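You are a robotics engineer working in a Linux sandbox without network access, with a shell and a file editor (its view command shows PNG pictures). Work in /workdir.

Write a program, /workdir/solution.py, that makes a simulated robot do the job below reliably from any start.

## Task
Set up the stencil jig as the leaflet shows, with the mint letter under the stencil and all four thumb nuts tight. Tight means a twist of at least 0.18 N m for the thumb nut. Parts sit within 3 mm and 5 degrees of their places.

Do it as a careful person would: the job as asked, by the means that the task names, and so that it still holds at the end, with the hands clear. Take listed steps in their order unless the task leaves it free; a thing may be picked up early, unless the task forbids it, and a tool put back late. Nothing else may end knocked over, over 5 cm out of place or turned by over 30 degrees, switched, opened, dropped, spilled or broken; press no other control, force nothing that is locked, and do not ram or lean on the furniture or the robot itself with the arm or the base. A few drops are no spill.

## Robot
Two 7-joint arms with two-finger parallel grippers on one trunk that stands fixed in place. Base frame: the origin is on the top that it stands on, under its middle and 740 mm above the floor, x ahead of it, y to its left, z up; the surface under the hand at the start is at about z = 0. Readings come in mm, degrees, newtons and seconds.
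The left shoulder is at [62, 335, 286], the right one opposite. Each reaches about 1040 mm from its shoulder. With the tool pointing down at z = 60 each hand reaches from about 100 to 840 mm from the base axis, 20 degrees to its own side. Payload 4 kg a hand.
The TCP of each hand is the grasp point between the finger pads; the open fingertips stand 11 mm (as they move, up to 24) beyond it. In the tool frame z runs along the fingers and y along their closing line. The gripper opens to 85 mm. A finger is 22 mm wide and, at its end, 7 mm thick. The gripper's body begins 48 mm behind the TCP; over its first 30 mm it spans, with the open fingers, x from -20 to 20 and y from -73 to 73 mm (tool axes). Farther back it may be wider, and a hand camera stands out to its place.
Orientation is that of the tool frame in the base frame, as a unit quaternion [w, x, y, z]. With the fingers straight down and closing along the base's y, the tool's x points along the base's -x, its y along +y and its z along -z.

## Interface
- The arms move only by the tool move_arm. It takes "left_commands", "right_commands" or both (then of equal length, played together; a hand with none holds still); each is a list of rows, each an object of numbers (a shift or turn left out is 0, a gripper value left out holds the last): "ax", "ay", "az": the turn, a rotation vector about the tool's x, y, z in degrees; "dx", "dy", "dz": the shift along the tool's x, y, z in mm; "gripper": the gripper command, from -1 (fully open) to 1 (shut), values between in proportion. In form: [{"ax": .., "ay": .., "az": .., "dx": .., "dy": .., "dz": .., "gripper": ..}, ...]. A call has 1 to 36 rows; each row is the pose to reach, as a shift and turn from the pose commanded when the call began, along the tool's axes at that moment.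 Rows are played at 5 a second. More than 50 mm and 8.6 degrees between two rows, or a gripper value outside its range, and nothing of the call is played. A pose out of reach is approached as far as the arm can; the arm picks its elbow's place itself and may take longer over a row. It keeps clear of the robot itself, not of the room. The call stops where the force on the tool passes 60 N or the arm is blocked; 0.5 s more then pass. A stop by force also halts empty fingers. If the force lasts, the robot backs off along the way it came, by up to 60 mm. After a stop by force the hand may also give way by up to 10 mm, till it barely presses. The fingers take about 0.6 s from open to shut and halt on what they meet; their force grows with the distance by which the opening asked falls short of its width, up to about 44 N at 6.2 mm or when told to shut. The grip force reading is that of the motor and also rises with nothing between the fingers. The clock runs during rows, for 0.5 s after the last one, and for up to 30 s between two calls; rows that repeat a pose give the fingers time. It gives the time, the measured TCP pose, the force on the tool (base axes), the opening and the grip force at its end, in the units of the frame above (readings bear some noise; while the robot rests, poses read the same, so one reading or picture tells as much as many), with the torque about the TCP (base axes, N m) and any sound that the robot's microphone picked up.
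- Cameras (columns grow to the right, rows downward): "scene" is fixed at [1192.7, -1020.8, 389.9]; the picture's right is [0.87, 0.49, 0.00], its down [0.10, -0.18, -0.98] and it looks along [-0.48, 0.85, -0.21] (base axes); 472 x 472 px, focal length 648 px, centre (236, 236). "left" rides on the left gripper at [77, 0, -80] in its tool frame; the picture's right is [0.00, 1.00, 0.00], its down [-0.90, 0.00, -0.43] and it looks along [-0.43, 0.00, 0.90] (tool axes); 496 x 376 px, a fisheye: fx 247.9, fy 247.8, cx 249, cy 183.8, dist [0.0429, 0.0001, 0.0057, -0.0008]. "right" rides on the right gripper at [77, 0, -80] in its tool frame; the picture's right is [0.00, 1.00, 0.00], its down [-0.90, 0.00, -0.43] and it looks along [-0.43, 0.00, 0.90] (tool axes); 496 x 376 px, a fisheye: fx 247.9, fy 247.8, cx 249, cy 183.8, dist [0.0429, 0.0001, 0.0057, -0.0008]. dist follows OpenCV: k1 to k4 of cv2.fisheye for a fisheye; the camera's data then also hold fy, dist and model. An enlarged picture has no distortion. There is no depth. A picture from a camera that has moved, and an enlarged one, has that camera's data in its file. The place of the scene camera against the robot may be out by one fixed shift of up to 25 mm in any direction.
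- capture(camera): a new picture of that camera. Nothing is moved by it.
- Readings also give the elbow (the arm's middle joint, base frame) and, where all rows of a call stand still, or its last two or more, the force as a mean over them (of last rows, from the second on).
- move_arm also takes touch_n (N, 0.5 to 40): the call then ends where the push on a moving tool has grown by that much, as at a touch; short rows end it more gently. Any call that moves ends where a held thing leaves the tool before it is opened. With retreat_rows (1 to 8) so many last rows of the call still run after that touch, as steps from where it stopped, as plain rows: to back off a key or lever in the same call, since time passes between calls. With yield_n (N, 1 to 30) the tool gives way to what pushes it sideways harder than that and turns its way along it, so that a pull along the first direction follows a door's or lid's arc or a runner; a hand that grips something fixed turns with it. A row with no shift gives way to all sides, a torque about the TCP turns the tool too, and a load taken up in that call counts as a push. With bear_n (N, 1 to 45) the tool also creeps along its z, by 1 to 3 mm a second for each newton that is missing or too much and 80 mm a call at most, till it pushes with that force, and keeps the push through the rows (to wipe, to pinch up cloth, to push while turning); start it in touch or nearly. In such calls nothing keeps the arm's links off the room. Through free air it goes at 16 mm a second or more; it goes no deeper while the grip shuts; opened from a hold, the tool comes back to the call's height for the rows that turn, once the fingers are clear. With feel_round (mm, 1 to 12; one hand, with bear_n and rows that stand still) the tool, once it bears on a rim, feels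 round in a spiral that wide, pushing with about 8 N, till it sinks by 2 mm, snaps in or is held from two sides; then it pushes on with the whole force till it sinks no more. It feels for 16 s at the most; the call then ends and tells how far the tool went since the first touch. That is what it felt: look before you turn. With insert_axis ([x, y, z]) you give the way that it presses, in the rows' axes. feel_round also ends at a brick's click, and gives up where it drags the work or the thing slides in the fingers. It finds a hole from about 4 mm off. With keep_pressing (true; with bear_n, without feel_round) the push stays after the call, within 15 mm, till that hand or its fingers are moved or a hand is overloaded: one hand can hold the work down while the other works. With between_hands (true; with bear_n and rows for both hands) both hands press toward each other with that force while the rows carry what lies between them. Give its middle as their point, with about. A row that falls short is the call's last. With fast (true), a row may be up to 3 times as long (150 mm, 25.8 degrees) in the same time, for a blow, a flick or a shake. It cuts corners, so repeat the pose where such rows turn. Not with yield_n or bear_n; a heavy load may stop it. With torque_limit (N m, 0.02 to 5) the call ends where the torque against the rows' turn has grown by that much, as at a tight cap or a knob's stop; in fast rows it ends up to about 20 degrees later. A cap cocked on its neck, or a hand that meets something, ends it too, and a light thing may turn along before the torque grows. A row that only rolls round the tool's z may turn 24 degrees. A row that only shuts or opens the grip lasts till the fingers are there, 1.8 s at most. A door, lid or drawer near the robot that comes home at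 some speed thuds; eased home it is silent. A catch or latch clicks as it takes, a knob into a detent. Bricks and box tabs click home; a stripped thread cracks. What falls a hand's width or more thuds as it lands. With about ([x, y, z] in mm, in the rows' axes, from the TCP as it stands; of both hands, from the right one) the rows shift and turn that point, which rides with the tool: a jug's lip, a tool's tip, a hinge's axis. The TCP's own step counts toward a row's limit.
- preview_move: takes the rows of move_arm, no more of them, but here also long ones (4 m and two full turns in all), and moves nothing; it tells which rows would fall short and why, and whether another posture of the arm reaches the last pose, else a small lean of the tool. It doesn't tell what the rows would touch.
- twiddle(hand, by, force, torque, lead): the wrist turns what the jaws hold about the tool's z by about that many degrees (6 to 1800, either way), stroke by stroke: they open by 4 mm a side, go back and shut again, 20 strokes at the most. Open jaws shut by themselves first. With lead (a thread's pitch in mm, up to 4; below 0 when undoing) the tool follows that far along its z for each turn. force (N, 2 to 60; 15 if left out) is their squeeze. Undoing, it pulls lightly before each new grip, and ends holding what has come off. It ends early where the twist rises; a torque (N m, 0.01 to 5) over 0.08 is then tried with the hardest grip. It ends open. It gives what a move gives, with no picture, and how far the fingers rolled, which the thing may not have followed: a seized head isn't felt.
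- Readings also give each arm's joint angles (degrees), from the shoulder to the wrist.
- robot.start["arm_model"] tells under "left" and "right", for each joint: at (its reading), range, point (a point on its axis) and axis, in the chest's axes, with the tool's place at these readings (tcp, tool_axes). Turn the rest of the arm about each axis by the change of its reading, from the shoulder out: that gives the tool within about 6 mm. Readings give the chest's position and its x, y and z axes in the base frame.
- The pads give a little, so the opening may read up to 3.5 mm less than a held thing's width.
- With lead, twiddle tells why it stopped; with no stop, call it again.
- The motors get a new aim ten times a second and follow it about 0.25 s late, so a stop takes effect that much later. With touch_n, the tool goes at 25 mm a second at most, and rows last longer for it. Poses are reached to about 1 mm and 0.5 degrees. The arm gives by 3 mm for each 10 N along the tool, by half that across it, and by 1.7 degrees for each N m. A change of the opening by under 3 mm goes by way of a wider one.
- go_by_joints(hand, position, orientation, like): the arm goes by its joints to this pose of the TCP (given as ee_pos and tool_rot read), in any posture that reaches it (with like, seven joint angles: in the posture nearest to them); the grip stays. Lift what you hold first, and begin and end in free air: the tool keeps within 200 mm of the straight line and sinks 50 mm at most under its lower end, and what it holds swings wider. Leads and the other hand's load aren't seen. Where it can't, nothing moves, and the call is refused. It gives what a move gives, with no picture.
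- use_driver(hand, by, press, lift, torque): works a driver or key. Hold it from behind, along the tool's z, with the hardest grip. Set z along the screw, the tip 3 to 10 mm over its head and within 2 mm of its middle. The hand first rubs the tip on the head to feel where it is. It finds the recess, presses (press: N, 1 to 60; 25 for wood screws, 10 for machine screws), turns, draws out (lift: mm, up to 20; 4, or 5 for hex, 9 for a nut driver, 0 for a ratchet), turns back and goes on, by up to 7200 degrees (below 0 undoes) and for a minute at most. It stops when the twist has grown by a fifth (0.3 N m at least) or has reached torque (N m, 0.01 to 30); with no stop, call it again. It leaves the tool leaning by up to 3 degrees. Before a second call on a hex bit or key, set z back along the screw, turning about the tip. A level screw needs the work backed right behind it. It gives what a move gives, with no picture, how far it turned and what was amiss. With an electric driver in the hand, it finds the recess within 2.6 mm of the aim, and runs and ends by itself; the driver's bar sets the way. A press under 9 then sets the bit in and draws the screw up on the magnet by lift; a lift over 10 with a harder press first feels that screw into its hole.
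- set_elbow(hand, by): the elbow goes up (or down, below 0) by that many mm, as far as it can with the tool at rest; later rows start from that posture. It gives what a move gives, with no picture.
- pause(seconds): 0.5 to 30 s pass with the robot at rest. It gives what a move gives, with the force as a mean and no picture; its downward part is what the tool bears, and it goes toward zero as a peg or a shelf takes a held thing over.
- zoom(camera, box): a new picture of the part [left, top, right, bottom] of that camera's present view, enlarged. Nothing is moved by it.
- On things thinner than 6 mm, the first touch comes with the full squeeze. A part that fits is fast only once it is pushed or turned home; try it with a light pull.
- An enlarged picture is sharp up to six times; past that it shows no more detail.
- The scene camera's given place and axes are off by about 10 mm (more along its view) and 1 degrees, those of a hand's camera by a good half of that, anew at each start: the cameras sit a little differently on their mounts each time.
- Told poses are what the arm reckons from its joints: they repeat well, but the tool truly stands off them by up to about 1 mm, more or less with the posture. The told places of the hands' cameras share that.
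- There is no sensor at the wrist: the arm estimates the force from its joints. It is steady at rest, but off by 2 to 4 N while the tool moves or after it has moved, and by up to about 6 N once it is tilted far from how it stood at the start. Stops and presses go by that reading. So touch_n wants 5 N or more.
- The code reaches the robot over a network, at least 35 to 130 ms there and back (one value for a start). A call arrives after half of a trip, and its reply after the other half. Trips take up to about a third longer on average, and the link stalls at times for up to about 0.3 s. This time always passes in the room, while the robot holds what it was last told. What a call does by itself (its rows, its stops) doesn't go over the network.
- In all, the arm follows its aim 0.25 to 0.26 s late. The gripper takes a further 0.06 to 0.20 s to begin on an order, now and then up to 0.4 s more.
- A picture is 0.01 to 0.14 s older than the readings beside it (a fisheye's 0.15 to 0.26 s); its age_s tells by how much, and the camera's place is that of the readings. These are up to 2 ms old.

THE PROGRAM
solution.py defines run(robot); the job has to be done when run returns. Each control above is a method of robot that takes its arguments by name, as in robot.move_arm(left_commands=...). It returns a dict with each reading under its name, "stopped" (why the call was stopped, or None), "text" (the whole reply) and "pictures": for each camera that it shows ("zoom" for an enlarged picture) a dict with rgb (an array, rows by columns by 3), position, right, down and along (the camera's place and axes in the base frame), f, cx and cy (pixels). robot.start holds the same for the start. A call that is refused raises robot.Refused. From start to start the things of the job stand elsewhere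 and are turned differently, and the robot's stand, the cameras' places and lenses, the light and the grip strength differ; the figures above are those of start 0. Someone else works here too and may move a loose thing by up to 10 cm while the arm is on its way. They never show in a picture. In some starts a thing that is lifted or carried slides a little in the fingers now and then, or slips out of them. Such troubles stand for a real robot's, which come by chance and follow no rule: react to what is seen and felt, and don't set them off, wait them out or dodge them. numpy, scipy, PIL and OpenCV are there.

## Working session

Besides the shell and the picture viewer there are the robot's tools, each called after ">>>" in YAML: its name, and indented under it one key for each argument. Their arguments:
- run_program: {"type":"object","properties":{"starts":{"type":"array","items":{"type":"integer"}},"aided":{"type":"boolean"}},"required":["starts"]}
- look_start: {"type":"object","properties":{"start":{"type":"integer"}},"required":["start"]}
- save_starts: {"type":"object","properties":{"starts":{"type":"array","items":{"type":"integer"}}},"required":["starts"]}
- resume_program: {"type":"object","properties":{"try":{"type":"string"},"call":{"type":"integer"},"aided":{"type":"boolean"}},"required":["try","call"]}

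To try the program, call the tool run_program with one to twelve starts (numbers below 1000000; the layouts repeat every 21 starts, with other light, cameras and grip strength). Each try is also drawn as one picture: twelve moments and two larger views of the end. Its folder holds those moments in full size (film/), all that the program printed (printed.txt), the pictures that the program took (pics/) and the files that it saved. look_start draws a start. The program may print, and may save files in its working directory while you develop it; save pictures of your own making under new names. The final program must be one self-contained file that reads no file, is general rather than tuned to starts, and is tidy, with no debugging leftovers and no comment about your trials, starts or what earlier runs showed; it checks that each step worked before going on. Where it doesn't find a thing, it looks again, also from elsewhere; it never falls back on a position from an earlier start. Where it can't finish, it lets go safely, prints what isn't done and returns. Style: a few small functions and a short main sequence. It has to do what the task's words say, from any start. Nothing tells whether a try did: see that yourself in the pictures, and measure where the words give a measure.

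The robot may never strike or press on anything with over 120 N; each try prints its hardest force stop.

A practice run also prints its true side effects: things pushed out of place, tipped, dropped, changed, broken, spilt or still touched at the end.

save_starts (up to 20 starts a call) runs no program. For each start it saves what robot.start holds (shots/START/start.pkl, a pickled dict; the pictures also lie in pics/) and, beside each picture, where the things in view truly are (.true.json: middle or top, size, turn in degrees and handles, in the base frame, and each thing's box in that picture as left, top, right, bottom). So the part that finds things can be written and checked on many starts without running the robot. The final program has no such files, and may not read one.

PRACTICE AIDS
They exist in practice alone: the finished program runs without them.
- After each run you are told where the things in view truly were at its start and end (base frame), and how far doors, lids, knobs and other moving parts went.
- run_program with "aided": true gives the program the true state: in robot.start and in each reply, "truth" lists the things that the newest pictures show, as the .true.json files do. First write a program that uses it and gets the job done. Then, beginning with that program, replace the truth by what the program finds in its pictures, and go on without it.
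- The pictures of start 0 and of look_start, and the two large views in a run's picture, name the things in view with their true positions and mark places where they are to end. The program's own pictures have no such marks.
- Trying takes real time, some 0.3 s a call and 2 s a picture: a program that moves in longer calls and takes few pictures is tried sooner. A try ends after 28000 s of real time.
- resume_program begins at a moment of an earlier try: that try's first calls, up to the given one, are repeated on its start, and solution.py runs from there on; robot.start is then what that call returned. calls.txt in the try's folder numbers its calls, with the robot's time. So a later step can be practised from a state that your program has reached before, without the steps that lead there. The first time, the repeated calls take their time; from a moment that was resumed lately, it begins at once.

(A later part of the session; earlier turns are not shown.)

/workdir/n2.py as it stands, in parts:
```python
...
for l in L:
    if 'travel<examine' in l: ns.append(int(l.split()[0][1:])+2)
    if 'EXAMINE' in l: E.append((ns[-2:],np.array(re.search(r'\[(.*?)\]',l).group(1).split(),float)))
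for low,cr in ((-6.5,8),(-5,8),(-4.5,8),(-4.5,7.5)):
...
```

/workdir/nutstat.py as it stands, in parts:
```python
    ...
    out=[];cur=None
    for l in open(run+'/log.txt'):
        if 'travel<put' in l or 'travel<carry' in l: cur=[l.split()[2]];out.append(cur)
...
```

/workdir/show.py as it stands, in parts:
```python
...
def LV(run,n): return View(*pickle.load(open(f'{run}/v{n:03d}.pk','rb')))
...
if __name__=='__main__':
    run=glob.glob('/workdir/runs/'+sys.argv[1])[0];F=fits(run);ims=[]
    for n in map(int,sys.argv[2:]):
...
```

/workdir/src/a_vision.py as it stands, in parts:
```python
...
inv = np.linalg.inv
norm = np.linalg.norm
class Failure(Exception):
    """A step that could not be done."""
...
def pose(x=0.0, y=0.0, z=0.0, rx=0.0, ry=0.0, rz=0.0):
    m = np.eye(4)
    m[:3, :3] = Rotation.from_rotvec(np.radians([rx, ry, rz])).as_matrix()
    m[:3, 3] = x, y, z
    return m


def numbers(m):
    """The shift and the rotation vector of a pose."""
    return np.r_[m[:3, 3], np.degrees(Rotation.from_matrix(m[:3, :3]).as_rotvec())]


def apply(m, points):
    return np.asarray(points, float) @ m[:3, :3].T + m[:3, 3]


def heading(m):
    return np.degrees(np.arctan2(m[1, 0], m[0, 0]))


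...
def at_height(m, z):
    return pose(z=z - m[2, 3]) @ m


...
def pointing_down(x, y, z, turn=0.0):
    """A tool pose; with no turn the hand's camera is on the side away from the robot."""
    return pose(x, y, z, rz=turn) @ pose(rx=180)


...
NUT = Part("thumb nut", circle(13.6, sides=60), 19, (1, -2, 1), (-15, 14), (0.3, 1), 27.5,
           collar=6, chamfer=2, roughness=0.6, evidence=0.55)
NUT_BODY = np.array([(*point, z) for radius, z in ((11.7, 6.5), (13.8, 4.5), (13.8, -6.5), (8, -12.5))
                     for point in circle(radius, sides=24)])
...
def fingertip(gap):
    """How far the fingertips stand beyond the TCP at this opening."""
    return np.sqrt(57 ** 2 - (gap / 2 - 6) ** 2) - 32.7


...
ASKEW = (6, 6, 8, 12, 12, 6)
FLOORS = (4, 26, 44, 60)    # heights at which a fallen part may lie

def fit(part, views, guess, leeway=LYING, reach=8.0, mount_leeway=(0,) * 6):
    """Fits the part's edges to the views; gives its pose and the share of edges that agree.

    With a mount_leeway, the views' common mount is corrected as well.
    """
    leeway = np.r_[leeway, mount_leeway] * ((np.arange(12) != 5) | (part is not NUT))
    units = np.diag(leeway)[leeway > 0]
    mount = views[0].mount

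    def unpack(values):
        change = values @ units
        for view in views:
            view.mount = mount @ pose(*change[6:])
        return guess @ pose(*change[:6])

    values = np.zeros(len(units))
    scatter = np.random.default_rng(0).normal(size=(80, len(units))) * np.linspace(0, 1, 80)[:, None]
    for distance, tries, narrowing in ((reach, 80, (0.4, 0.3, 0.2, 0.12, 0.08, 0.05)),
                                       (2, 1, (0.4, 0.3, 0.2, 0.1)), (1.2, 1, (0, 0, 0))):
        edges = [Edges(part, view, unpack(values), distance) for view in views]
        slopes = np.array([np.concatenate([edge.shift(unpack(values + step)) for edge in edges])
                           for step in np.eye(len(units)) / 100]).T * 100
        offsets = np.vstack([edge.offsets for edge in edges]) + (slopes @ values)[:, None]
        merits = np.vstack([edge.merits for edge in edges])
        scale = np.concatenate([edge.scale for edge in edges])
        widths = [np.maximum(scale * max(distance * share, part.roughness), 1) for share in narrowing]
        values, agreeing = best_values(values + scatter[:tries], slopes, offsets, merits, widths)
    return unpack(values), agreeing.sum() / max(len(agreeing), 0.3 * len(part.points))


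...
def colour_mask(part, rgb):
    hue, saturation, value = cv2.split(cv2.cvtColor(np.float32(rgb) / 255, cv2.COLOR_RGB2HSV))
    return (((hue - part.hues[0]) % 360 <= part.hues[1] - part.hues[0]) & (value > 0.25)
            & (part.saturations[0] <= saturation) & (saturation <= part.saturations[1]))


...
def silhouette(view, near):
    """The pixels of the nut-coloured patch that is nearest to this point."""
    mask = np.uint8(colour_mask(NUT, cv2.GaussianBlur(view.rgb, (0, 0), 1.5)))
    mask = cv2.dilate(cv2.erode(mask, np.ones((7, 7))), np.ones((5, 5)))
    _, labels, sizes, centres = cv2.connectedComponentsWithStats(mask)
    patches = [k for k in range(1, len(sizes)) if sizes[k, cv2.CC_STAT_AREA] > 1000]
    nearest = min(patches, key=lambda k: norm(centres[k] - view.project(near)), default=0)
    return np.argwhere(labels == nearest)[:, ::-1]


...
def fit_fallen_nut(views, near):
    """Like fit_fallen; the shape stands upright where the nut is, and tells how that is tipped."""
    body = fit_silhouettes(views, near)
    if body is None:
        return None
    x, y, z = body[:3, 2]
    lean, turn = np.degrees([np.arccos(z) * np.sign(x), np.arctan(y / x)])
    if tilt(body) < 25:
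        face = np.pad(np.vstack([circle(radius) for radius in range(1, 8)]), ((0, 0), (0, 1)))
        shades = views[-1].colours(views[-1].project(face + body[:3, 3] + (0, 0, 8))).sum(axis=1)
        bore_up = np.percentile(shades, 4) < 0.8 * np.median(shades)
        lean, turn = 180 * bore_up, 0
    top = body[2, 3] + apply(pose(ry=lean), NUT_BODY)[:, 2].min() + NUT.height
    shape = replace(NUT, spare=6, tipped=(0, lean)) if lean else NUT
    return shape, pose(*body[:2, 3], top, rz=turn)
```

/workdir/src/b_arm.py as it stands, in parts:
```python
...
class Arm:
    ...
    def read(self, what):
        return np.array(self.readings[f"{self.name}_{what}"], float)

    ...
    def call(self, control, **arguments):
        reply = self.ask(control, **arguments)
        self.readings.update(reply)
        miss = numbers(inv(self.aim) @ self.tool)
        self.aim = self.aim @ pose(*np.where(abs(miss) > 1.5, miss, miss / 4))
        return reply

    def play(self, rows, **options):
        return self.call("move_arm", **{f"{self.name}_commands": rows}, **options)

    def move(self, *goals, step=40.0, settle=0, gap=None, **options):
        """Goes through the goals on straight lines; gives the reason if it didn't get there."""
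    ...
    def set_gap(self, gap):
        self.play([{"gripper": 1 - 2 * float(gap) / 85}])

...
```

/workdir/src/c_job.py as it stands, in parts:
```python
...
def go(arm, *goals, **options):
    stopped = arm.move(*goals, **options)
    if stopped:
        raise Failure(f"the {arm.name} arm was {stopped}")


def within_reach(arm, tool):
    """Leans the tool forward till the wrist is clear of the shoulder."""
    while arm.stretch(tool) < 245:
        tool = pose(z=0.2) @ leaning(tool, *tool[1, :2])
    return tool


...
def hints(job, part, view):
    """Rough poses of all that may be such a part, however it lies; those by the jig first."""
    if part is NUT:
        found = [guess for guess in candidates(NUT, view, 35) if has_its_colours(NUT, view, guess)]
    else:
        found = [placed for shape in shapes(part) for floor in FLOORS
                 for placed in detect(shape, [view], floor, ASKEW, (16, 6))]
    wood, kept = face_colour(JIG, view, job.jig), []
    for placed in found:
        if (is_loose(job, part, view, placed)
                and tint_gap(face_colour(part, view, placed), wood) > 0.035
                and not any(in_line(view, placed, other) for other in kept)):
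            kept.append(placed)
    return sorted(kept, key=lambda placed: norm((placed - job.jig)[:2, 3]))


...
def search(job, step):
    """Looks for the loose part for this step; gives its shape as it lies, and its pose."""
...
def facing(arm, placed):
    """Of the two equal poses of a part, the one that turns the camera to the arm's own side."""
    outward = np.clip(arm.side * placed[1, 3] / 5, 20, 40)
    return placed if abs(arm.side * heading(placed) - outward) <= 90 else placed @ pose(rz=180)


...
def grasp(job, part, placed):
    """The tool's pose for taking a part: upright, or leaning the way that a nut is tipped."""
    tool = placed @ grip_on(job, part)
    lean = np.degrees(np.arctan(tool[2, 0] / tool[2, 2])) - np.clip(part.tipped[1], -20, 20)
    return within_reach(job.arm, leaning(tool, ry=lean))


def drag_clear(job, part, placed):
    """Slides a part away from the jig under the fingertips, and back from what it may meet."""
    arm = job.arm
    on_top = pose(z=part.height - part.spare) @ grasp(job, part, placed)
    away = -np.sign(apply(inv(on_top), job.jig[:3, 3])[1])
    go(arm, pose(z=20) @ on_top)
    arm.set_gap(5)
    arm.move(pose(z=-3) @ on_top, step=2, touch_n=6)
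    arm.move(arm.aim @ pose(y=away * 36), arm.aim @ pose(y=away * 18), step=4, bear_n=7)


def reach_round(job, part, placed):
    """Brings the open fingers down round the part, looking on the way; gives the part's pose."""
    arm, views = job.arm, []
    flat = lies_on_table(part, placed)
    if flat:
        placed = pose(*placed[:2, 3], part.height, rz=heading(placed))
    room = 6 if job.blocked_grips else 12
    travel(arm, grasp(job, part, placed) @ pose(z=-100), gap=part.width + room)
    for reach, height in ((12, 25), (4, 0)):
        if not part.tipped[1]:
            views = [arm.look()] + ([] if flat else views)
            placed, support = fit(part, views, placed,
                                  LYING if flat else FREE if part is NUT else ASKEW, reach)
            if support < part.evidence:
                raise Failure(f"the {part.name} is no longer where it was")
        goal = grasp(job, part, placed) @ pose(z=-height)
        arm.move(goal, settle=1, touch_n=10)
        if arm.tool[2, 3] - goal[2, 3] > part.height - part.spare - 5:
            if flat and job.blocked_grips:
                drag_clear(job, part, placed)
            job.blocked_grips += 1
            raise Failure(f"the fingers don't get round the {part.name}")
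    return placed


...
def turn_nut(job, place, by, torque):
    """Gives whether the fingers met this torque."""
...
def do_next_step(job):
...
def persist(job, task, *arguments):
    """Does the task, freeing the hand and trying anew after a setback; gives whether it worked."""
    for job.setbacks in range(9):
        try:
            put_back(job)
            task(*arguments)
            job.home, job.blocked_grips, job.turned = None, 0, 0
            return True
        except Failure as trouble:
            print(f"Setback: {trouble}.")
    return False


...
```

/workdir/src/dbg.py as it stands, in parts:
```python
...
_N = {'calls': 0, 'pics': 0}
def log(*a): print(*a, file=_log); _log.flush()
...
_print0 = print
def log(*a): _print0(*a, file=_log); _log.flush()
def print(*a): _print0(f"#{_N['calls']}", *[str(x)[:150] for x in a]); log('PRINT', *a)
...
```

View /workdir/v/a.png

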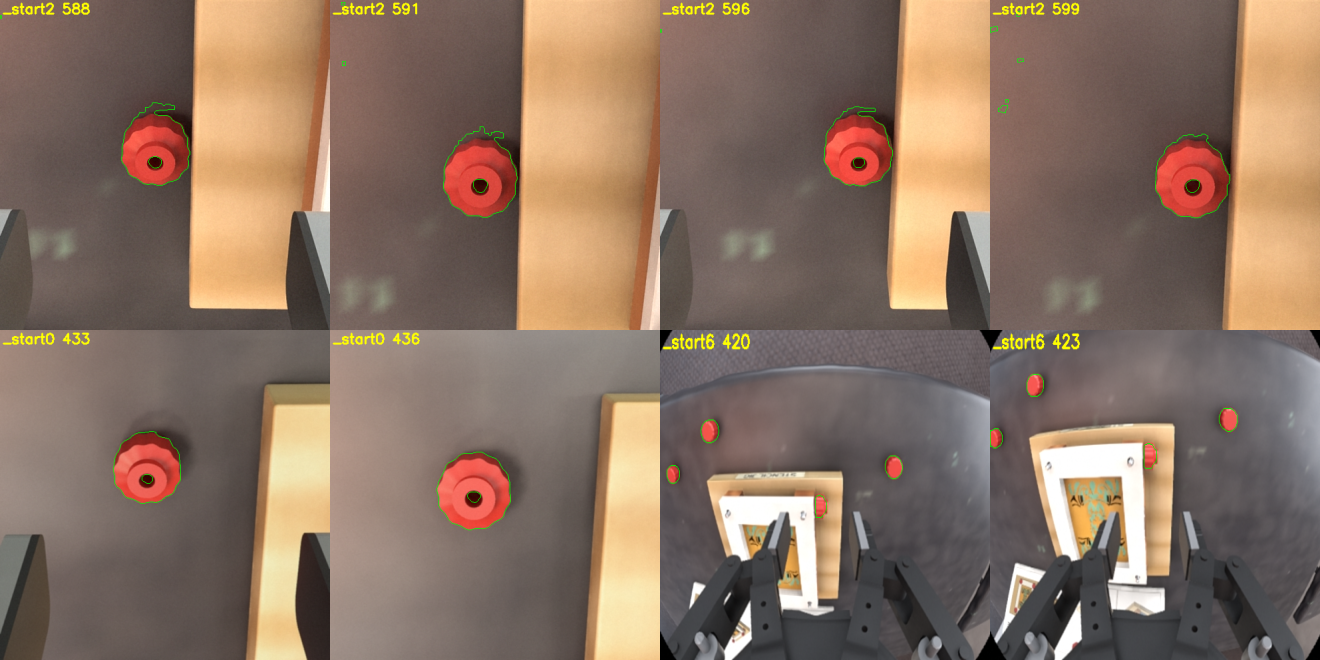

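```bash
cd /workdir; export OMP_NUM_THREADS=1 OPENBLAS_NUM_THREADS=1; cp src/a_vision.py old/a_vision_025.py; cp src/c_job.py old/c_job_025.py; python3 - <<'E'
def edit(f,pairs):
    s=open(f).read()
    for old,new in pairs:
        assert s.count(old)==1,(s.count(old),old)
        s=s.replace(old,new)
    open(f,'w').write(s)
edit('src/a_vision.py',[
('FLOORS = (4, 26, 44, 60)    # heights at which a fallen part may lie','FLOORS = (0, 26, 44, 57)    # heights at which a fallen part may lie'),
('''    mask = np.uint8(colour_mask(NUT, cv2.GaussianBlur(view.rgb, (0, 0), 1.5)))
''','''    vivid = replace(NUT, saturations=(0.42, 1))
    mask = np.uint8(colour_mask(vivid, cv2.GaussianBlur(view.rgb, (0, 0), 1.5)))
'''),
('''    top = body[2, 3] + apply(pose(ry=lean), NUT_BODY)[:, 2].min() + NUT.height
    shape = replace(NUT, spare=6, tipped=(0, lean)) if lean else NUT
    return shape, pose(*body[:2, 3], top, rz=turn)
''','''    foot = body[2, 3] + apply(pose(ry=lean), NUT_BODY)[:, 2].min()
    floor = min(FLOORS, key=lambda level: abs(level - foot))
    sight = (body - views[-1].camera)[:3, 3]
    x, y, _ = body[:3, 3] + sight * (floor - foot) / sight[2]
    shape = replace(NUT, spare=5.5, tipped=(0, lean)) if lean else NUT
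    return shape, pose(x, y, floor + NUT.height, rz=turn)
''')])
edit('src/c_job.py',[
('''def drag_clear(job, part, placed):
    """Slides a part away from the jig under the fingertips, and back from what it may meet."""
    arm = job.arm
    on_top = pose(z=part.height - part.spare) @ grasp(job, part, placed)
    away = -np.sign(apply(inv(on_top), job.jig[:3, 3])[1])
    go(arm, pose(z=20) @ on_top)
    arm.set_gap(5)
    arm.move(pose(z=-3) @ on_top, step=2, touch_n=6)
    arm.move(arm.aim @ pose(y=away * 36), arm.aim @ pose(y=away * 18), step=4, bear_n=7)
''','''def way_out(job, placed):
    """A pose at the part, whose x leads straight away from the jig's nearest side."""
    x, y, _ = apply(inv(job.jig), placed[:3, 3])
    turn = 90 * np.sign(y) if abs(x) < 98 else 180 * (x < 0)
    return pose(*placed[:3, 3], rz=heading(job.jig) + turn)


def drag_clear(job, part, placed):
    """Slides a part away from the jig under the fingertips, and back from what it may meet."""
    arm, out = job.arm, way_out(job, placed)
    top, ways = (facing(arm, out @ pose(x=5)), [15]) if part.collar else (placed, [36, 18])
    on_top = within_reach(arm, top @ pointing_down(0, 0, fingertip(5)))
    go(arm, pose(z=20) @ on_top)
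    arm.set_gap(5)
    arm.move(pose(z=-3) @ on_top, step=2, touch_n=6)
    arm.move(*(pose(*out[:3, 0] * way) @ arm.aim for way in ways), step=4, bear_n=7)
'''),
('''            if flat and job.blocked_grips:
''','''            if part.collar or flat and job.blocked_grips:
'''),
('''    if part is NUT:
        placed = placed @ pose(rz=arm.side * (0, 0, 60, -45)[job.blocked_grips % 4])
    placed = reach_round(job, part, placed if part.collar else facing(arm, placed))
''','''    on_its_rim = part.tipped[1] % 180
    if part.collar and not on_its_rim:
        placed = way_out(job, placed) @ pose(rz=(0, 0, 60, -45)[job.blocked_grips % 4])
    placed = reach_round(job, part, placed if on_its_rim else facing(arm, placed))
'''),
('range(9)','range(12)')])
E
cat > nutfit.py <<'E'
import sys,re,ast
from show import *
for run in sorted(sum([glob.glob('/workdir/runs/'+a+'*') for a in sys.argv[1:]],[])):
    ns=[];T=[];seen=set()
    for l in open(run+'/log.txt'):
        if 'travel<examine' in l: ns.append(int(l.split()[0][1:])+2)
        if 'DROP thumb' in l: T=ast.literal_eval(l[l.index('['):])
        if 'EXAMINE thumb' in l:
            near=np.array(re.search(r'\[(.*?)\]',l).group(1).split(),float)
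            key=tuple((near/8).round())
            if key in seen: continue
            seen.add(key)
            try: V=[LV(run,n) for n in ns[-2:]]
            except FileNotFoundError: continue
            r=fit_fallen_nut(V,near)
            t=[t for t in T if r and norm(np.array(t[0][:2])-r[1][:2,3])<12]
            print(run[-11:],ns[-1],re.sub(r"['()]| 0 0",'',l.split('->')[1].strip()),'=>',r and (round(r[0].tipped[1]),numbers(r[1])[[0,1,2,5]].round(1).tolist()),t or '')
E
python3 nutfit.py 025
```

```text
/025_start0 333 [0 0], [582.59 -66.37 20.75 0] => (0, [582.2, -66.4, 19.0, 0.0]) [([582.0, -66.0, 10.0], 67.0, 0)]
/025_start0 377 [0 0], [614.63 221.76 20.42 0] => (0, [614.2, 221.7, 19.0, 0.0]) [([614.0, 222.0, 10.0], 98.0, 0)]
/025_start0 417 [0 180], [599.95 128.24 23.26 0] => (180, [598.9, 128.1, 19.0, 0.0]) [([599.0, 128.0, 10.0], -86.0, 180)]
/025_start0 436 [0 180], [535.65 238.05 23.22 0] => (180, [534.4, 238.1, 19.0, 0.0]) 
/025_start0 469 [0 0], [662.85 -54.93 22.16 0] => (0, [662.1, -55.0, 19.0, 0.0]) [([662.0, -55.0, 10.0], 104.0, 0)]
025_start12 303 [0 0], [621.72 -63.17 20.45 0] => (0, [621.4, -63.2, 19.0, 0.0]) [([621.0, -64.0, 10.0], 80.0, 0)]
025_start12 347 [0 0], [655.06 49.82 20.37 0] => (0, [654.7, 49.9, 19.0, 0.0]) [([654.0, 51.0, 10.0], 117.0, 0)]
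025_start12 390 [0 180], [518.09 114.15 21.94 0] => (180, [517.2, 114.2, 19.0, 0.0]) [([517.0, 115.0, 10.0], -34.0, 180)]
025_start12 420 [0 180], [515.52 135.18 22.57 0] => (180, [514.4, 135.3, 19.0, 0.0]) 
025_start12 440 [0 0], [596.81 -205.3 19.6 0] => (0, [596.6, -205.3, 19.0, 0.0]) [([597.0, -206.0, 10.0], 61.0, 0)]
025_start12 485 [0 94.09], [496.49 -27.83 62.77 -61.64] => (94, [496.6, -27.8, 63.0, -61.6]) [([496.0, -26.0, 59.0], -151.0, 90)]
025_start12 498 [0 93.44], [496.21 -27.96 61.84 -62.31] => (93, [496.5, -27.9, 63.0, -62.3]) [([496.0, -26.0, 59.0], -151.0, 90)]
025_start12 517 [0 0], [478.72 -289.61 19.01 0] => (0, [478.7, -289.6, 19.0, 0.0]) 
025_start14 326 [0 0], [622.17 -126.82 21.76 0] => (0, [621.4, -126.8, 19.0, 0.0]) [([621.0, -126.0, 10.0], 81.0, 0)]
025_start14 370 [0 0], [618.12 75.54 19.06 0] => (0, [618.1, 75.5, 19.0, 0.0]) [([619.0, 76.0, 10.0], 95.0, 0)]
025_start14 410 [0 0], [518.55 65.67 43.76 0] => (0, [519.0, 65.7, 45.0, 0.0]) [([520.0, 65.0, 36.0], 86.0, 0)]
/025_start2 356 [0 0], [602.74 -27.61 20.92 0] => (0, [602.1, -27.6, 19.0, 0.0]) [([603.0, -29.0, 10.0], 84.0, 0)]
/025_start2 400 [0 -91.96], [562.21 145.33 24.83 -69.43] => (-91, [559.4, 145.7, 19.0, -69.6]) [([561.0, 143.0, 14.0], -160.0, 90)]
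/025_start2 419 [0 0], [641.65 115.57 22.6 0] => (0, [640.6, 115.6, 19.0, 0.0]) [([641.0, 116.0, 10.0], 76.0, 0)]
/025_start2 462 None => (180, [419.4, 104.7, 19.0, 0.0]) 
/025_start2 469 [0 180], [589.42 -279.26 23.38 0] => (180, [588.2, -279.6, 19.0, 0.0]) 
/025_start2 522 [0 82.99], [486.51 -285.78 20.05 48.99] => (89, [485.9, -285.8, 19.0, 49.6]) 
/025_start2 549 [0 0], [481.37 -287.72 21.12 0] => (0, [480.6, -287.9, 19.0, 0.0]) 
/025_start2 599 [0 180], [422.67 104.86 26 0] => (180, [419.5, 104.5, 19.0, 0.0]) 
/025_start2 641 [0 180], [423.05 104.99 27.1 0] => (180, [419.4, 104.6, 19.0, 0.0]) 
/025_start6 333 [0 89.4], [540.6 -212.05 43.44 88.09] => (89, [541.0, -212.3, 45.0, 89.1]) [([541.0, -216.0, 40.0], -2.0, 90)]
/025_start9 347 [0 0], [660.1 171.12 20.44 0] => (0, [659.7, 171.2, 19.0, 0.0]) [([660.0, 172.0, 10.0], 91.0, 0)]
/025_start9 387 [0 0], [571.25 207.4 20.39 0] => (0, [570.9, 207.4, 19.0, 0.0]) [([571.0, 208.0, 10.0], 99.0, 0)]
/025_start9 421 [0 0], [573.33 223.51 21.3 0] => (0, [572.8, 223.6, 19.0, 0.0]) 
/025_start9 463 [0 0], [545.44 48.65 75.26 0] => (0, [545.6, 48.7, 76.0, 0.0]) [([546.0, 50.0, 67.0], 73.0, 0)]
/025_start9 478 [0 0], [545.42 48.66 75.08 0] => (0, [545.6, 48.6, 76.0, 0.0]) [([546.0, 50.0, 67.0], 73.0, 0)]
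/025_start9 534 [0 0], [544.06 -73.83 20.27 0] => (0, [543.7, -73.8, 19.0, 0.0]) [([544.0, -75.0, 10.0], 32.0, 0)]
/025_start9 568 [0 0], [545.79 -88.69 21.79 0] => (0, [545.0, -88.8, 19.0, 0.0]) 
```

```bash
cd /workdir; cat > src/x9.py <<'E'
# development only: lets go of the last nut again and again near the jig
_put0, _count, _rng = put, [0], []
def print(*a): log('PRINT', *a)
def drop(job, place):
    arm = job.arm
    if not _rng: _rng.append(np.random.default_rng(int(abs(arm.mount[0, 3]) * 1e4) + SEED))
    R = _rng[0]; side = R.choice([-1, 1]); f = R.uniform(0.3, 1)
    go(arm, at_height(arm.aim, 114))
    up = job.jig @ pointing_down(R.uniform(120, 190), side * R.uniform(0, 200), 88)
    over = job.jig @ pointing_down(50, side * 61, 88)
    ch = numbers(inv(up) @ over); n = int(norm(ch[:3]) / 25) + 1; k = max(1, int(n * f))
    go(arm, up)
    rows = [dict(zip(("dx", "dy", "dz", "ax", "ay", "az"), (ch * min(i + 1, n) / n).tolist())) for i in range(k + 3)]
    rows[k - 1]['gripper'] = 1 - 2 * (NUT.width + 4) / 85
    arm.aim = up @ pose(*ch * min(k + 3, n) / n); arm.play(rows); arm.call('pause', seconds=1.5)
    go(arm, at_height(arm.aim, 200))
    T = arm.robot.capture(camera=arm.name)['truth']; _N['calls'] += 1
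    log('PRINT DROP thumb nut', round(f, 2), [(t['centre'], t['yaw'], t['tilt']) for t in T if 'nut' in t['name'] and not any(norm(np.array(t['centre']) - (job.jig @ s.place)[:3, 3] + [0, 0, 6]) < 7 for s in job.done)])
def tighten(job, place):
    if len(job.done) == 9:
        job.arm.read('ee_pos')
        _print0('recovered' if _count[0] else 'first', _count[0], 'after', job.setbacks, 'setbacks'); _count[0] += 1
        if _count[0] <= DROPS: return drop(job, place)
    turn_nut(job, place, 450, 0.25)
_check0 = check
def check(job, part, place):
    if part is not NUT: _check0(job, part, place)
_persist0 = persist
def persist(job, task, *a):
    ok = _persist0(job, task, *a)
    while ok and task is do_next_step and len(job.done) == 10 and _count[0] <= DROPS:
        job.done.pop(); first = [1]
        def step(job):
            if first: first.pop(); raise Failure('dropped')
            do_next_step(job)
        ok = _persist0(job, step, job)
        if not ok: _print0('LOST', _count[0])
    return ok
_search0, _misses = search, [0]
def search(job, step):
    if _misses[0] >= 2: raise Failure('gave up')
    try: return _search0(job, step)
    except Failure as e:
        _misses[0] += 'no loose' in str(e); raise
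E
(cat src/a_vision.py src/b_arm.py src/c_job.py src/dbg.py src/x9.py; echo "SEED, DROPS = 0, 6") > solution.py; python3 -c "import ast;ast.parse(open('solution.py').read())"
```

```text
(no output)
```

>>> run_program:
  starts: [0,2,6,9,12,14]
  aided: true

```text
start 0: the program ran to its end; ended at 599 s after 407 calls; force stops 0; side effects: none; picture: runs/026_start0/film.png
truly, at the start (base frame, mm): stencil jig middle [460.0, 70.0, 33.0], turned 90.0 degrees; side rail middle [459.0, 253.0, 9.0], turned 97.0 degrees; end stop middle [575.0, 438.0, 8.0], turned 95.0 degrees; side rail middle [441.0, 327.0, 9.0], turned 87.0 degrees; end stop middle [259.0, 350.0, 8.0], turned 119.0 degrees; small serif letter middle [485.0, -316.0, 9.0], turned 110.0 degrees; stencil frame middle [422.0, -158.0, 7.0], turned 92.0 degrees; thumb nut middle [662.0, -55.0, 10.0], turned 104.0 degrees; thumb nut middle [604.0, -102.0, 10.0], turned 75.0 degrees; thumb nut middle [614.0, 222.0, 10.0], turned 98.0 degrees; thumb nut middle [589.0, 282.0, 10.0], turned 74.0 degrees; leaflet middle [180.0, 0.0, 133.0], turned 96.0 degrees
truly, at the end (base frame, mm): stencil jig middle [453.0, 69.0, 33.0], turned 88.0 degrees; side rail middle [451.0, 8.0, 35.0], turned 88.0 degrees; end stop middle [525.0, 66.0, 34.0], turned 88.0 degrees; side rail middle [455.0, 130.0, 35.0], turned 88.0 degrees; small serif letter middle [454.0, 69.0, 35.0], turned 88.0 degrees; stencil frame middle [453.0, 68.0, 51.0], turned 88.0 degrees; thumb nut middle [586.0, -24.0, 10.0], turned 100.0 degrees; thumb nut middle [531.0, 5.0, 71.0], turned -16.0 degrees; thumb nut middle [535.0, 127.0, 71.0], turned 13.0 degrees; thumb nut middle [375.0, 132.0, 71.0], turned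 -17.0 degrees
first 0 after 0 setbacks
LOST 1

start 2: the program ran to its end; ended at 589 s after 380 calls; force stops 0; side effects: none; picture: runs/026_start2/film.png
truly, at the start (base frame, mm): stencil jig middle [460.0, -30.0, 33.0], turned 90.0 degrees; side rail middle [482.0, 153.0, 9.0], turned 97.0 degrees; end stop middle [322.0, 334.0, 8.0], turned 69.0 degrees; side rail middle [455.0, 225.0, 9.0], turned 85.0 degrees; end stop middle [410.0, 324.0, 8.0], turned 76.0 degrees; small serif letter middle [508.0, -410.0, 9.0], turned 90.0 degrees; stencil frame middle [462.0, -253.0, 7.0], turned 90.0 degrees; thumb nut middle [601.0, -267.0, 10.0], turned 104.0 degrees; thumb nut middle [603.0, -29.0, 10.0], turned 84.0 degrees; thumb nut middle [641.0, 116.0, 10.0], turned 76.0 degrees; thumb nut middle [625.0, 220.0, 10.0], turned 125.0 degrees; leaflet middle [204.0, -14.0, 133.0], turned 87.0 degrees
truly, at the end (base frame, mm): stencil jig middle [454.0, -32.0, 33.0], turned 88.0 degrees; side rail middle [453.0, -93.0, 35.0], turned 88.0 degrees; side rail middle [457.0, 29.0, 35.0], turned 88.0 degrees; end stop middle [527.0, -34.0, 34.0], turned 88.0 degrees; small serif letter middle [456.0, -32.0, 35.0], turned 88.0 degrees; stencil frame middle [455.0, -32.0, 51.0], turned 89.0 degrees; thumb nut middle [532.0, -95.0, 71.0], turned 13.0 degrees; thumb nut middle [622.0, -85.0, 10.0], turned 78.0 degrees; thumb nut middle [536.0, 27.0, 71.0], turned -16.0 degrees; thumb nut middle [376.0, 31.0, 71.0], turned 37.0 degrees
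first 0 after 0 setbacks
LOST 1

start 6: the program ran to its end; ended at 580 s after 317 calls; force stops 0; side effects: st nut1 on the floor; picture: runs/026_start6/film.png
truly, at the start (base frame, mm): stencil jig middle [460.0, -130.0, 33.0], turned 90.0 degrees; side rail middle [426.0, 40.0, 9.0], turned 101.0 degrees; end stop middle [457.0, 244.0, 8.0], turned 74.0 degrees; side rail middle [443.0, 122.0, 9.0], turned 87.0 degrees; end stop middle [348.0, 239.0, 8.0], turned 103.0 degrees; small serif letter middle [476.0, -543.0, 9.0], turned 79.0 degrees; stencil frame middle [391.0, -352.0, 7.0], turned 93.0 degrees; thumb nut middle [652.0, -351.0, 10.0], turned 90.0 degrees; thumb nut middle [580.0, -336.0, 10.0], turned 73.0 degrees; thumb nut middle [635.0, -25.0, 10.0], turned 111.0 degrees; thumb nut middle [578.0, 99.0, 10.0], turned 112.0 degrees; leaflet middle [206.0, -28.0, 133.0], turned 87.0 degrees
truly, at the end (base frame, mm): stencil jig middle [454.0, -131.0, 33.0], turned 89.0 degrees; side rail middle [453.0, -192.0, 35.0], turned 89.0 degrees; side rail middle [456.0, -71.0, 35.0], turned 88.0 degrees; end stop middle [527.0, -133.0, 34.0], turned 89.0 degrees; small serif letter middle [456.0, -131.0, 35.0], turned 89.0 degrees; stencil frame middle [455.0, -131.0, 51.0], turned 89.0 degrees; thumb nut middle [533.0, -194.0, 71.0], turned 0.0 degrees; thumb nut middle [1146.0, -119.0, -726.0], turned 143.0 degrees; thumb nut middle [535.0, -72.0, 71.0], turned 15.0 degrees; thumb nut middle [376.0, -68.0, 71.0], turned 14.0 degrees
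first 0 after 0 setbacks
LOST 1

start 9: the program ran to its end; ended at 664 s after 389 calls; force stops 0; side effects: st nut1 on the floor; picture: runs/026_start9/film.png
truly, at the start (base frame, mm): stencil jig middle [460.0, 70.0, 33.0], turned 90.0 degrees; side rail middle [471.0, 240.0, 9.0], turned 94.0 degrees; end stop middle [460.0, 411.0, 8.0], turned 114.0 degrees; side rail middle [341.0, 304.0, 9.0], turned 89.0 degrees; end stop middle [263.0, 372.0, 8.0], turned 58.0 degrees; small serif letter middle [434.0, -299.0, 9.0], turned 82.0 degrees; stencil frame middle [445.0, -151.0, 7.0], turned 91.0 degrees; thumb nut middle [588.0, -172.0, 10.0], turned 95.0 degrees; thumb nut middle [619.0, -101.0, 10.0], turned 76.0 degrees; thumb nut middle [660.0, 172.0, 10.0], turned 91.0 degrees; thumb nut middle [624.0, 283.0, 10.0], turned 119.0 degrees; leaflet middle [209.0, -46.0, 133.0], turned 87.0 degrees
truly, at the end (base frame, mm): stencil jig middle [443.0, 68.0, 33.0], turned 86.0 degrees; side rail middle [440.0, 6.0, 35.0], turned 86.0 degrees; side rail middle [448.0, 129.0, 35.0], turned 86.0 degrees; small serif letter middle [445.0, 67.0, 35.0], turned 86.0 degrees; stencil frame middle [444.0, 67.0, 51.0], turned 86.0 degrees; thumb nut middle [519.0, 1.0, 71.0], turned 4.0 degrees; thumb nut middle [1389.0, -200.0, -726.0], turned -23.0 degrees; thumb nut middle [527.0, 123.0, 71.0], turned -3.0 degrees; thumb nut middle [368.0, 134.0, 71.0], turned 25.0 degrees
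first 0 after 0 setbacks
recovered 1 after 1 setbacks
recovered 2 after 1 setbacks
LOST 3

start 12: the program ran to its end; ended at 585 s after 381 calls; force stops 0; side effects: none; picture: runs/026_start12/film.png
truly, at the start (base frame, mm): stencil jig middle [460.0, -30.0, 33.0], turned 90.0 degrees; side rail middle [446.0, 136.0, 9.0], turned 94.0 degrees; end stop middle [529.0, 293.0, 8.0], turned 52.0 degrees; side rail middle [459.0, 222.0, 9.0], turned 88.0 degrees; end stop middle [353.0, 307.0, 8.0], turned 82.0 degrees; small serif letter middle [412.0, -423.0, 9.0], turned 73.0 degrees; stencil frame middle [474.0, -256.0, 7.0], turned 89.0 degrees; thumb nut middle [632.0, -250.0, 10.0], turned 78.0 degrees; thumb nut middle [621.0, -64.0, 10.0], turned 80.0 degrees; thumb nut middle [654.0, 51.0, 10.0], turned 117.0 degrees; thumb nut middle [624.0, 143.0, 10.0], turned 61.0 degrees; leaflet middle [222.0, 26.0, 133.0], turned 92.0 degrees
truly, at the end (base frame, mm): stencil jig middle [454.0, -32.0, 33.0], turned 89.0 degrees; side rail middle [453.0, -93.0, 35.0], turned 89.0 degrees; end stop middle [526.0, -34.0, 34.0], turned 88.0 degrees; side rail middle [456.0, 29.0, 35.0], turned 88.0 degrees; small serif letter middle [455.0, -32.0, 35.0], turned 88.0 degrees; stencil frame middle [454.0, -32.0, 51.0], turned 89.0 degrees; thumb nut middle [532.0, -95.0, 71.0], turned -16.0 degrees; thumb nut middle [655.0, -78.0, 10.0], turned 81.0 degrees; thumb nut middle [535.0, 27.0, 71.0], turned 26.0 degrees; thumb nut middle [375.0, 31.0, 71.0], turned -30.0 degrees
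first 0 after 0 setbacks
LOST 1

start 14: the program ran to its end; ended at 597 s after 356 calls; force stops 0; side effects: st nut1 on the floor; picture: runs/026_start14/film.png
truly, at the start (base frame, mm): stencil jig middle [460.0, -30.0, 33.0], turned 90.0 degrees; side rail middle [464.0, 148.0, 9.0], turned 99.0 degrees; end stop middle [430.0, 348.0, 8.0], turned 93.0 degrees; side rail middle [413.0, 225.0, 9.0], turned 83.0 degrees; end stop middle [379.0, 332.0, 8.0], turned 96.0 degrees; small serif letter middle [466.0, -408.0, 9.0], turned 90.0 degrees; stencil frame middle [444.0, -250.0, 7.0], turned 89.0 degrees; thumb nut middle [601.0, -281.0, 10.0], turned 94.0 degrees; thumb nut middle [621.0, -126.0, 10.0], turned 81.0 degrees; thumb nut middle [619.0, 76.0, 10.0], turned 95.0 degrees; thumb nut middle [561.0, 228.0, 10.0], turned 67.0 degrees; leaflet middle [191.0, 58.0, 133.0], turned 88.0 degrees
truly, at the end (base frame, mm): stencil jig middle [451.0, -29.0, 33.0], turned 87.0 degrees; side rail middle [449.0, -90.0, 35.0], turned 87.0 degrees; end stop middle [523.0, -32.0, 34.0], turned 87.0 degrees; side rail middle [455.0, 32.0, 35.0], turned 87.0 degrees; small serif letter middle [453.0, -29.0, 35.0], turned 87.0 degrees; stencil frame middle [452.0, -28.0, 51.0], turned 87.0 degrees; thumb nut middle [528.0, -94.0, 71.0], turned 4.0 degrees; thumb nut middle [1090.0, -586.0, -726.0], turned -68.0 degrees; thumb nut middle [534.0, 28.0, 71.0], turned 9.0 degrees; thumb nut middle [374.0, 36.0, 71.0], turned -19.0 degrees
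first 0 after 0 setbacks
recovered 1 after 1 setbacks
LOST 2
```

```bash
cd /workdir; n=$(grep -n "PRINT DROP" runs/026_start2/log.txt | head -1 | cut -d: -f1); sed -n "$((n-9)),$((n+32))p" runs/026_start2/log.txt | cut -c1-220
```

```text
#249 t444.3 r finds_thread<put [379.1 -94.8 95 -0.5 0.9 -0.2] F [-1 0.8 0.5] T [-0.06 -0.09 0.05] gap 28.0 33.0  
#250 t446.3 r lower<finds_thread [378.5 -95.4 90.8 -0.5 0.9 -0.2] F [-2 -1.1 1.5] T [0.12 -0.26 0.14] gap 28.0 33.3 {'touch_n': 9} ['stopped in row 7 (right hand): TOUCH']
#251 t447.6 r finds_thread<put [378.5 -90.8 95 -0.5 0.5 -0.3] F [0.6 -1.2 0.7] T [0.21 0.13 -0.02] gap 28.0 32.9  
#252 t449.9 r lower<finds_thread [378.5 -90.9 88.9 -0.6 0.5 -0.3] F [-0.2 -0.2 0.3] T [-0.01 0.02 0.14] gap 27.5 33.5 {'touch_n': 9} ['stopped in row 9 (right hand): TOUCH']
#253 t450.8 r drop<tighten [378.4 -91.1 114.2 -0.5 0.5 -0.3] F [-0.2 -0.2 -0.3] T [0.09 -0.08 0.08] gap 27.5 32.6  
#254 t452.9 r drop<tighten [623.8 -42.7 113.8 -0.1 0 -0.2] F [-0.6 -1 -0.1] T [0.11 -0.13 -0.09] gap 27.5 33.3  
#255 t454.7 r drop<tighten [508.5 -90 113.8 -0 -0.2 -0.2] F [0.3 -0.8 0.1] T [0.13 0.05 0.08] gap 31.7 0.1  
#256 t456.8 r drop<tighten [508.8 -90.1 113.7 -0 -0.2 -0.3] F [0 -0.5 0.5] T [0.05 0.01 0.02] gap 31.7 0.1 {'seconds': 1.5} 
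#257 t457.9 r drop<tighten [509.9 -90.5 200.5 -0 -0.3 -0.3] F [0.1 -1.7 0.4] T [0.27 0 -0.03] gap 31.7 0.0  
PRINT DROP thumb nut 0.63 [([532.0, -95.0, 71.0], 13.0, 0), ([622.0, -85.0, 10.0], 78.0, 180)]
PRINT Setback: dropped.
#259 t460.0 r travel<find_jig [500.2 0.5 289.7 -0.1 0.2 0.2] F [-1.2 0.1 -1] T [0.07 -0.17 0.17] gap 31.7 0.0  
    detect jig [260] (0,) ['[453.89 -30.72 26.83 -0.2 0.13 -1.49]']
#261 t462.0 r travel<lookouts [500.1 -60 290.1 -0.1 0.1 0.2] F [0.2 -0.4 -0.1] T [0.22 0.07 0.04] gap 31.7 0.0  
    fit jig follow_jig<lookouts [262] [453.97 -30.96 26 0 0 -1.43] d [0.09 -0.23 0 0 0 0.06] 0.99
#263 t464.7 r travel<examine [663.4 -82.5 164.4 -0.1 0.2 0.2] F [0.7 -1.7 1.7] T [0.32 -0.04 -0.07] gap 50.4 0.1  
#266 t466.4 r travel<examine [602.7 -82.9 165.3 -0.1 0.1 0.2] F [-1 -1.4 -0.5] T [0.19 -0.12 0.01] gap 50.4 0.0  
PRINT EXAMINE thumb nut [618 -83 35] -> ('[0 180]', '[620.73 -83.74 19 0 0 0]')
#269 t469.0 r travel<reach_round [649.2 -84.6 136.6 0.5 15.6 -1.5] F [0.5 -0.2 -0.4] T [0.02 0.06 0.15] gap 39.7 0.0  ['right hand out of reach, approached as far as the arm can: row 4 (row 4: the arm is stretched; short
PRINT Setback: the right arm was at the end of its reach.
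#270 t472.0 r travel<find_jig [500.2 -0.3 291.2 -0.2 0 0] F [-1.4 -1.8 -1] T [0.25 -0.29 0.04] gap 39.7 0.1  
    detect jig [271] (0,) ['[453.87 -30.88 26.56 -0.05 0.12 -1.49]']
#272 t473.9 r travel<lookouts [500.4 -61 290.7 0.2 0.2 0.1] F [-0.9 -0.7 0.7] T [0.05 -0.09 0.1] gap 39.7 0.0  
    fit jig follow_jig<lookouts [273] [453.8 -31.36 26 0 0 -1.45] d [-0.06 -0.48 0 0 0 0.03] 1.0
#274 t476.5 r travel<examine [662.6 -82.5 164.4 0.2 0.2 0.1] F [0.3 -0.9 -1] T [0.09 0.05 0.01] gap 50.4 0.1  
#277 t478.2 r travel<examine [602.5 -82 165.3 -0.2 -0 0.1] F [-0.1 -0.4 1.2] T [0.03 -0.07 0.09] gap 50.4 0.0  
PRINT EXAMINE thumb nut [618 -82 35] -> ('[0 180]', '[620.29 -83.79 19 0 0 0]')
#280 t480.6 r travel<reach_round [649.5 -83.5 137 0.3 15.7 -1.2] F [-0.9 -0.6 0] T [0.1 -0.2 0.02] gap 39.7 0.2  ['right hand out of reach, approached as far as the arm can: row 4 (row 4: the arm is stretched; short by 1
PRINT Setback: the right arm was at the end of its reach.
#281 t483.6 r travel<find_jig [499.9 -0.8 291.3 0.2 0.3 0.2] F [-1.6 -0.2 1] T [-0.03 -0.13 -0.05] gap 39.7 0.0  
    detect jig [282] (0,) ['[453.83 -30.62 26.54 -0.18 0.06 -1.5]']
#283 t485.6 r travel<lookouts [500.4 -61.2 290.8 -0.1 -0.1 0.2] F [0.5 -0.6 0.3] T [0.1 0.04 0.02] gap 39.7 0.2  
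    fit jig follow_jig<lookouts [284] [453.78 -30.88 26 0 0 -1.46] d [-0.04 -0.26 0 0 0 0.04] 0.99
#285 t488.3 r travel<examine [663.1 -82 164.7 -0.1 -0 0.2] F [-0.2 -1.8 -0.8] T [0.15 0.05 0.01] gap 50.4 0.1  
#288 t490.1 r travel<examine [602.5 -81.4 165.3 -0.1 -0.1 0.2] F [0.3 -0.9 1.4] T [0.08 0.12 0] gap 50.4 0.0  
PRINT EXAMINE thumb nut [618 -82 35] -> ('[0 180]', '[620.62 -83.66 19 0 0 0]')
#291 t492.6 r travel<reach_round [649.7 -83.7 137.3 0.4 16.1 -0.9] F [-0.6 -1.1 0.3] T [0.11 -0.05 0.08] gap 39.7 0.0  ['right hand out of reach, approached as far as the arm can: row 4 (row 4: the arm is stretched; shor
PRINT Setback: the right arm was at the end of its reach.
#292 t495.6 r travel<find_jig [498.9 -0.9 289.8 0.1 -0.1 0.2] F [0.2 -0.7 0.7] T [0.11 0.11 0.02] gap 39.7 0.0  
    detect jig [293] (0,) ['[453.74 -30.83 26.69 -0.06 0.07 -1.45]']
#294 t497.6 r travel<lookouts [499 -60.8 290.1 0.1 -0.1 0.2] F [1.2 -0.4 -0.3] T [0.06 0.24 0] gap 39.7 0.1  
    fit jig follow_jig<lookouts [295] [454 -31.16 26 0 0 -1.44] d [0.27 -0.32 0 0 0 0.01] 0.99
```

```bash
cd /workdir; for s in 6 9 14 0 12; do echo "== $s"; grep -B3 "PRINT DROP" runs/026_start$s/log.txt | grep -v seconds | cut -c1-200; grep "PRINT" runs/026_start$s/log.txt | cut -c1-150 | uniq | head -9; done
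```

```text
== 6
#241 t463.6 r drop<tighten [510.7 -190.9 113.7 0.1 -0.1 -0.1] F [1.3 0.5 -0.4] T [-0.15 0.2 0] gap 31.3 0.2  ['heard: thud, thud']
#243 t466.9 r drop<tighten [510.9 -191.2 200.4 0.1 -0.2 -0.1] F [-0.3 0.5 -1] T [-0.04 -0.16 0.02] gap 31.3 0.0  
PRINT DROP thumb nut 0.82 [([533.0, -194.0, 71.0], 0.0, 0), ([1146.0, -119.0, -726.0], 143.0, 90), ([535.0, -72.0, 71.0], 15.0, 0)]
PRINT DROP thumb nut 0.82 [([533.0, -194.0, 71.0], 0.0, 0), ([1146.0, -119.0, -726.0], 143.0, 90), ([535.0, -72.0, 71.0], 15.0, 0)]
PRINT Setback: dropped.
PRINT Setback: no loose thumb nut can be found.
PRINT Setback: gave up.
PRINT Not done: thumb nut
== 9
#241 t457.8 r drop<tighten [511.2 131 113.8 -0.2 -0.3 0.3] F [-0.9 0.8 0.2] T [-0.17 -0.12 0] gap 32.0 0.1  
#243 t461.1 r drop<tighten [511.5 131.1 200.5 -0.2 -0.2 0.3] F [0.8 1 -0.2] T [-0.28 0.15 0.22] gap 32.0 0.1  
PRINT DROP thumb nut 0.38 [([533.0, 5.0, 71.0], 7.0, 0), ([616.0, 106.0, 10.0], 77.0, 0), ([536.0, 127.0, 71.0], 0.0, 0)]
--
#274 t501.5 l drop<tighten [503.6 4.4 114.5 -0 -0.2 -1.4] F [-1.3 -0.2 -0.3] T [-0.05 -0.12 -0.14] gap 32.0 0.1  
#276 t505.5 l drop<tighten [503.7 4.5 198.2 0.1 -0 -1.3] F [-1.8 0.2 0.6] T [-0.25 -0.25 -0.12] gap 32.0 0.0  
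PRINT DROP thumb nut 0.67 [([620.0, 0.0, 10.0], -136.0, 0)]
--
#313 t550.2 r drop<tighten [497.9 5.6 111.7 0.1 -0 -2.5] F [0.4 1.5 -0.1] T [-0.32 -0.01 0.13] gap 32.0 0.1  ['heard: thud']
#315 t553.5 r drop<tighten [498.4 6.1 200.5 0.2 -0.1 -2.5] F [-0.1 0.9 0] T [-0.28 0.07 0.03] gap 32.0 0.1  
PRINT DROP thumb nut 0.88 [([519.0, 1.0, 71.0], 4.0, 0), ([1389.0, -200.0, -726.0], -23.0, 90), ([527.0, 123.0, 71.0], -3.0, 0)]
PRINT DROP thumb nut 0.38 [([533.0, 5.0, 71.0], 7.0, 0), ([616.0, 106.0, 10.0], 77.0, 0), ([536.0, 127.0, 71.0], 0.0, 0)]
PRINT Setback: dropped.
PRINT EXAMINE thumb nut [614 103 35] -> ('[0 0]', '[616.21 105.21 19 0 0 0]')
PRINT DROP thumb nut 0.67 [([620.0, 0.0, 10.0], -136.0, 0)]
PRINT Setback: dropped.
PRINT EXAMINE thumb nut [618 4 35] -> ('[0 0]', '[619.87 -1.32 19 0 0 0]')
PRINT DROP thumb nut 0.88 [([519.0, 1.0, 71.0], 4.0, 0), ([1389.0, -200.0, -726.0], -23.0, 90), ([527.0, 123.0, 71.0], -3.0, 0)]
PRINT Setback: dropped.
PRINT Setback: no loose thumb nut can be found.
== 14
#247 t445.9 r drop<tighten [512.3 30.2 113.9 -0.1 -0.3 -0.1] F [-0.5 -1.7 -1.5] T [0.44 -0.21 0.05] gap 31.2 0.0  
#249 t449.1 r drop<tighten [512.2 30.4 200.9 -0 -0.3 -0.1] F [1.3 0.1 -1.3] T [0.24 0.09 0.09] gap 31.2 0.0  
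PRINT DROP thumb nut 0.75 [([532.0, -94.0, 71.0], 6.0, 0), ([588.0, 12.0, 10.0], 30.0, 0), ([535.0, 28.0, 71.0], 10.0, 0)]
--
#280 t487.7 l drop<tighten [505.3 28.7 113.5 -0.1 -0.1 -1.6] F [1.3 -0.2 -0.1] T [-0.04 0.04 0.04] gap 32.0 0.1  ['heard: thud, thud']
#282 t490.9 l drop<tighten [505.1 29.3 200.3 -0.2 -0.1 -1.5] F [-1 -1.4 0] T [0.25 -0.3 0] gap 32.0 0.0  
PRINT DROP thumb nut 0.49 [([1090.0, -586.0, -726.0], -68.0, 90)]
PRINT DROP thumb nut 0.75 [([532.0, -94.0, 71.0], 6.0, 0), ([588.0, 12.0, 10.0], 30.0, 0), ([535.0, 28.0, 71.0], 10.0, 0)]
PRINT Setback: dropped.
PRINT EXAMINE thumb nut [588 7 35] -> ('[0 0]', '[587.27 12.97 19 0 0 0]')
PRINT DROP thumb nut 0.49 [([1090.0, -586.0, -726.0], -68.0, 90)]
PRINT Setback: dropped.
PRINT Setback: no loose thumb nut can be found.
PRINT Setback: gave up.
PRINT Not done: thumb nut
== 0
#282 t472.4 r drop<tighten [531.5 6.2 114.1 -0.1 -0.3 0.1] F [1 0.9 0] T [0.11 0.17 -0.14] gap 31.9 0.0  ['heard: thud']
#284 t475.7 r drop<tighten [531.6 6.3 200.6 -0.2 -0.3 0.1] F [2.9 -0.6 0.4] T [0.19 0.31 -0.09] gap 31.9 0.0  
PRINT DROP thumb nut 0.33 [([586.0, -24.0, 10.0], 100.0, 180), ([531.0, 5.0, 71.0], -16.0, 0)]
PRINT DROP thumb nut 0.33 [([586.0, -24.0, 10.0], 100.0, 180), ([531.0, 5.0, 71.0], -16.0, 0)]
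PRINT Setback: dropped.
PRINT EXAMINE thumb nut [586 -20 35] -> ('[0 180]', '[585.65 -24.57 19 0 0 0]')
PRINT Setback: the right arm was at the end of its reach.
PRINT EXAMINE thumb nut [586 -20 35] -> ('[0 180]', '[585.26 -24.38 19 0 0 0]')
PRINT Setback: the right arm was at the end of its reach.
PRINT EXAMINE thumb nut [586 -21 35] -> ('[0 180]', '[585.77 -24.41 19 0 0 0]')
PRINT Setback: the right arm was at the end of its reach.
PRINT EXAMINE thumb nut [586 -19 35] -> ('[0 180]', '[585.56 -24.44 19 0 0 0]')
== 12
#256 t454.6 r drop<tighten [509.4 -91.5 114.3 0.2 -0.3 -0.7] F [1.3 1.2 -0.7] T [-0.2 -0.04 0.01] gap 31.1 0.0  
#258 t457.8 r drop<tighten [510 -91.8 199.9 0.3 -0.3 -0.7] F [1 0.4 -1.3] T [-0.08 0.14 -0.02] gap 31.1 0.1  
PRINT DROP thumb nut 0.79 [([532.0, -95.0, 71.0], -16.0, 0), ([655.0, -78.0, 10.0], 81.0, 180)]
PRINT DROP thumb nut 0.79 [([532.0, -95.0, 71.0], -16.0, 0), ([655.0, -78.0, 10.0], 81.0, 180)]
PRINT Setback: dropped.
PRINT EXAMINE thumb nut [650 -77 35] -> ('[0 180]', '[654.65 -77.96 19 0 0 0]')
PRINT Setback: the right arm was at the end of its reach.
PRINT EXAMINE thumb nut [650 -77 35] -> ('[0 180]', '[654.35 -77.85 19 0 0 0]')
PRINT Setback: the right arm was at the end of its reach.
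PRINT EXAMINE thumb nut [650 -76 35] -> ('[0 180]', '[654.56 -77.85 19 0 0 0]')
PRINT Setback: the right arm was at the end of its reach.
PRINT EXAMINE thumb nut [650 -77 35] -> ('[0 180]', '[654.59 -77.83 19 0 0 0]')
```

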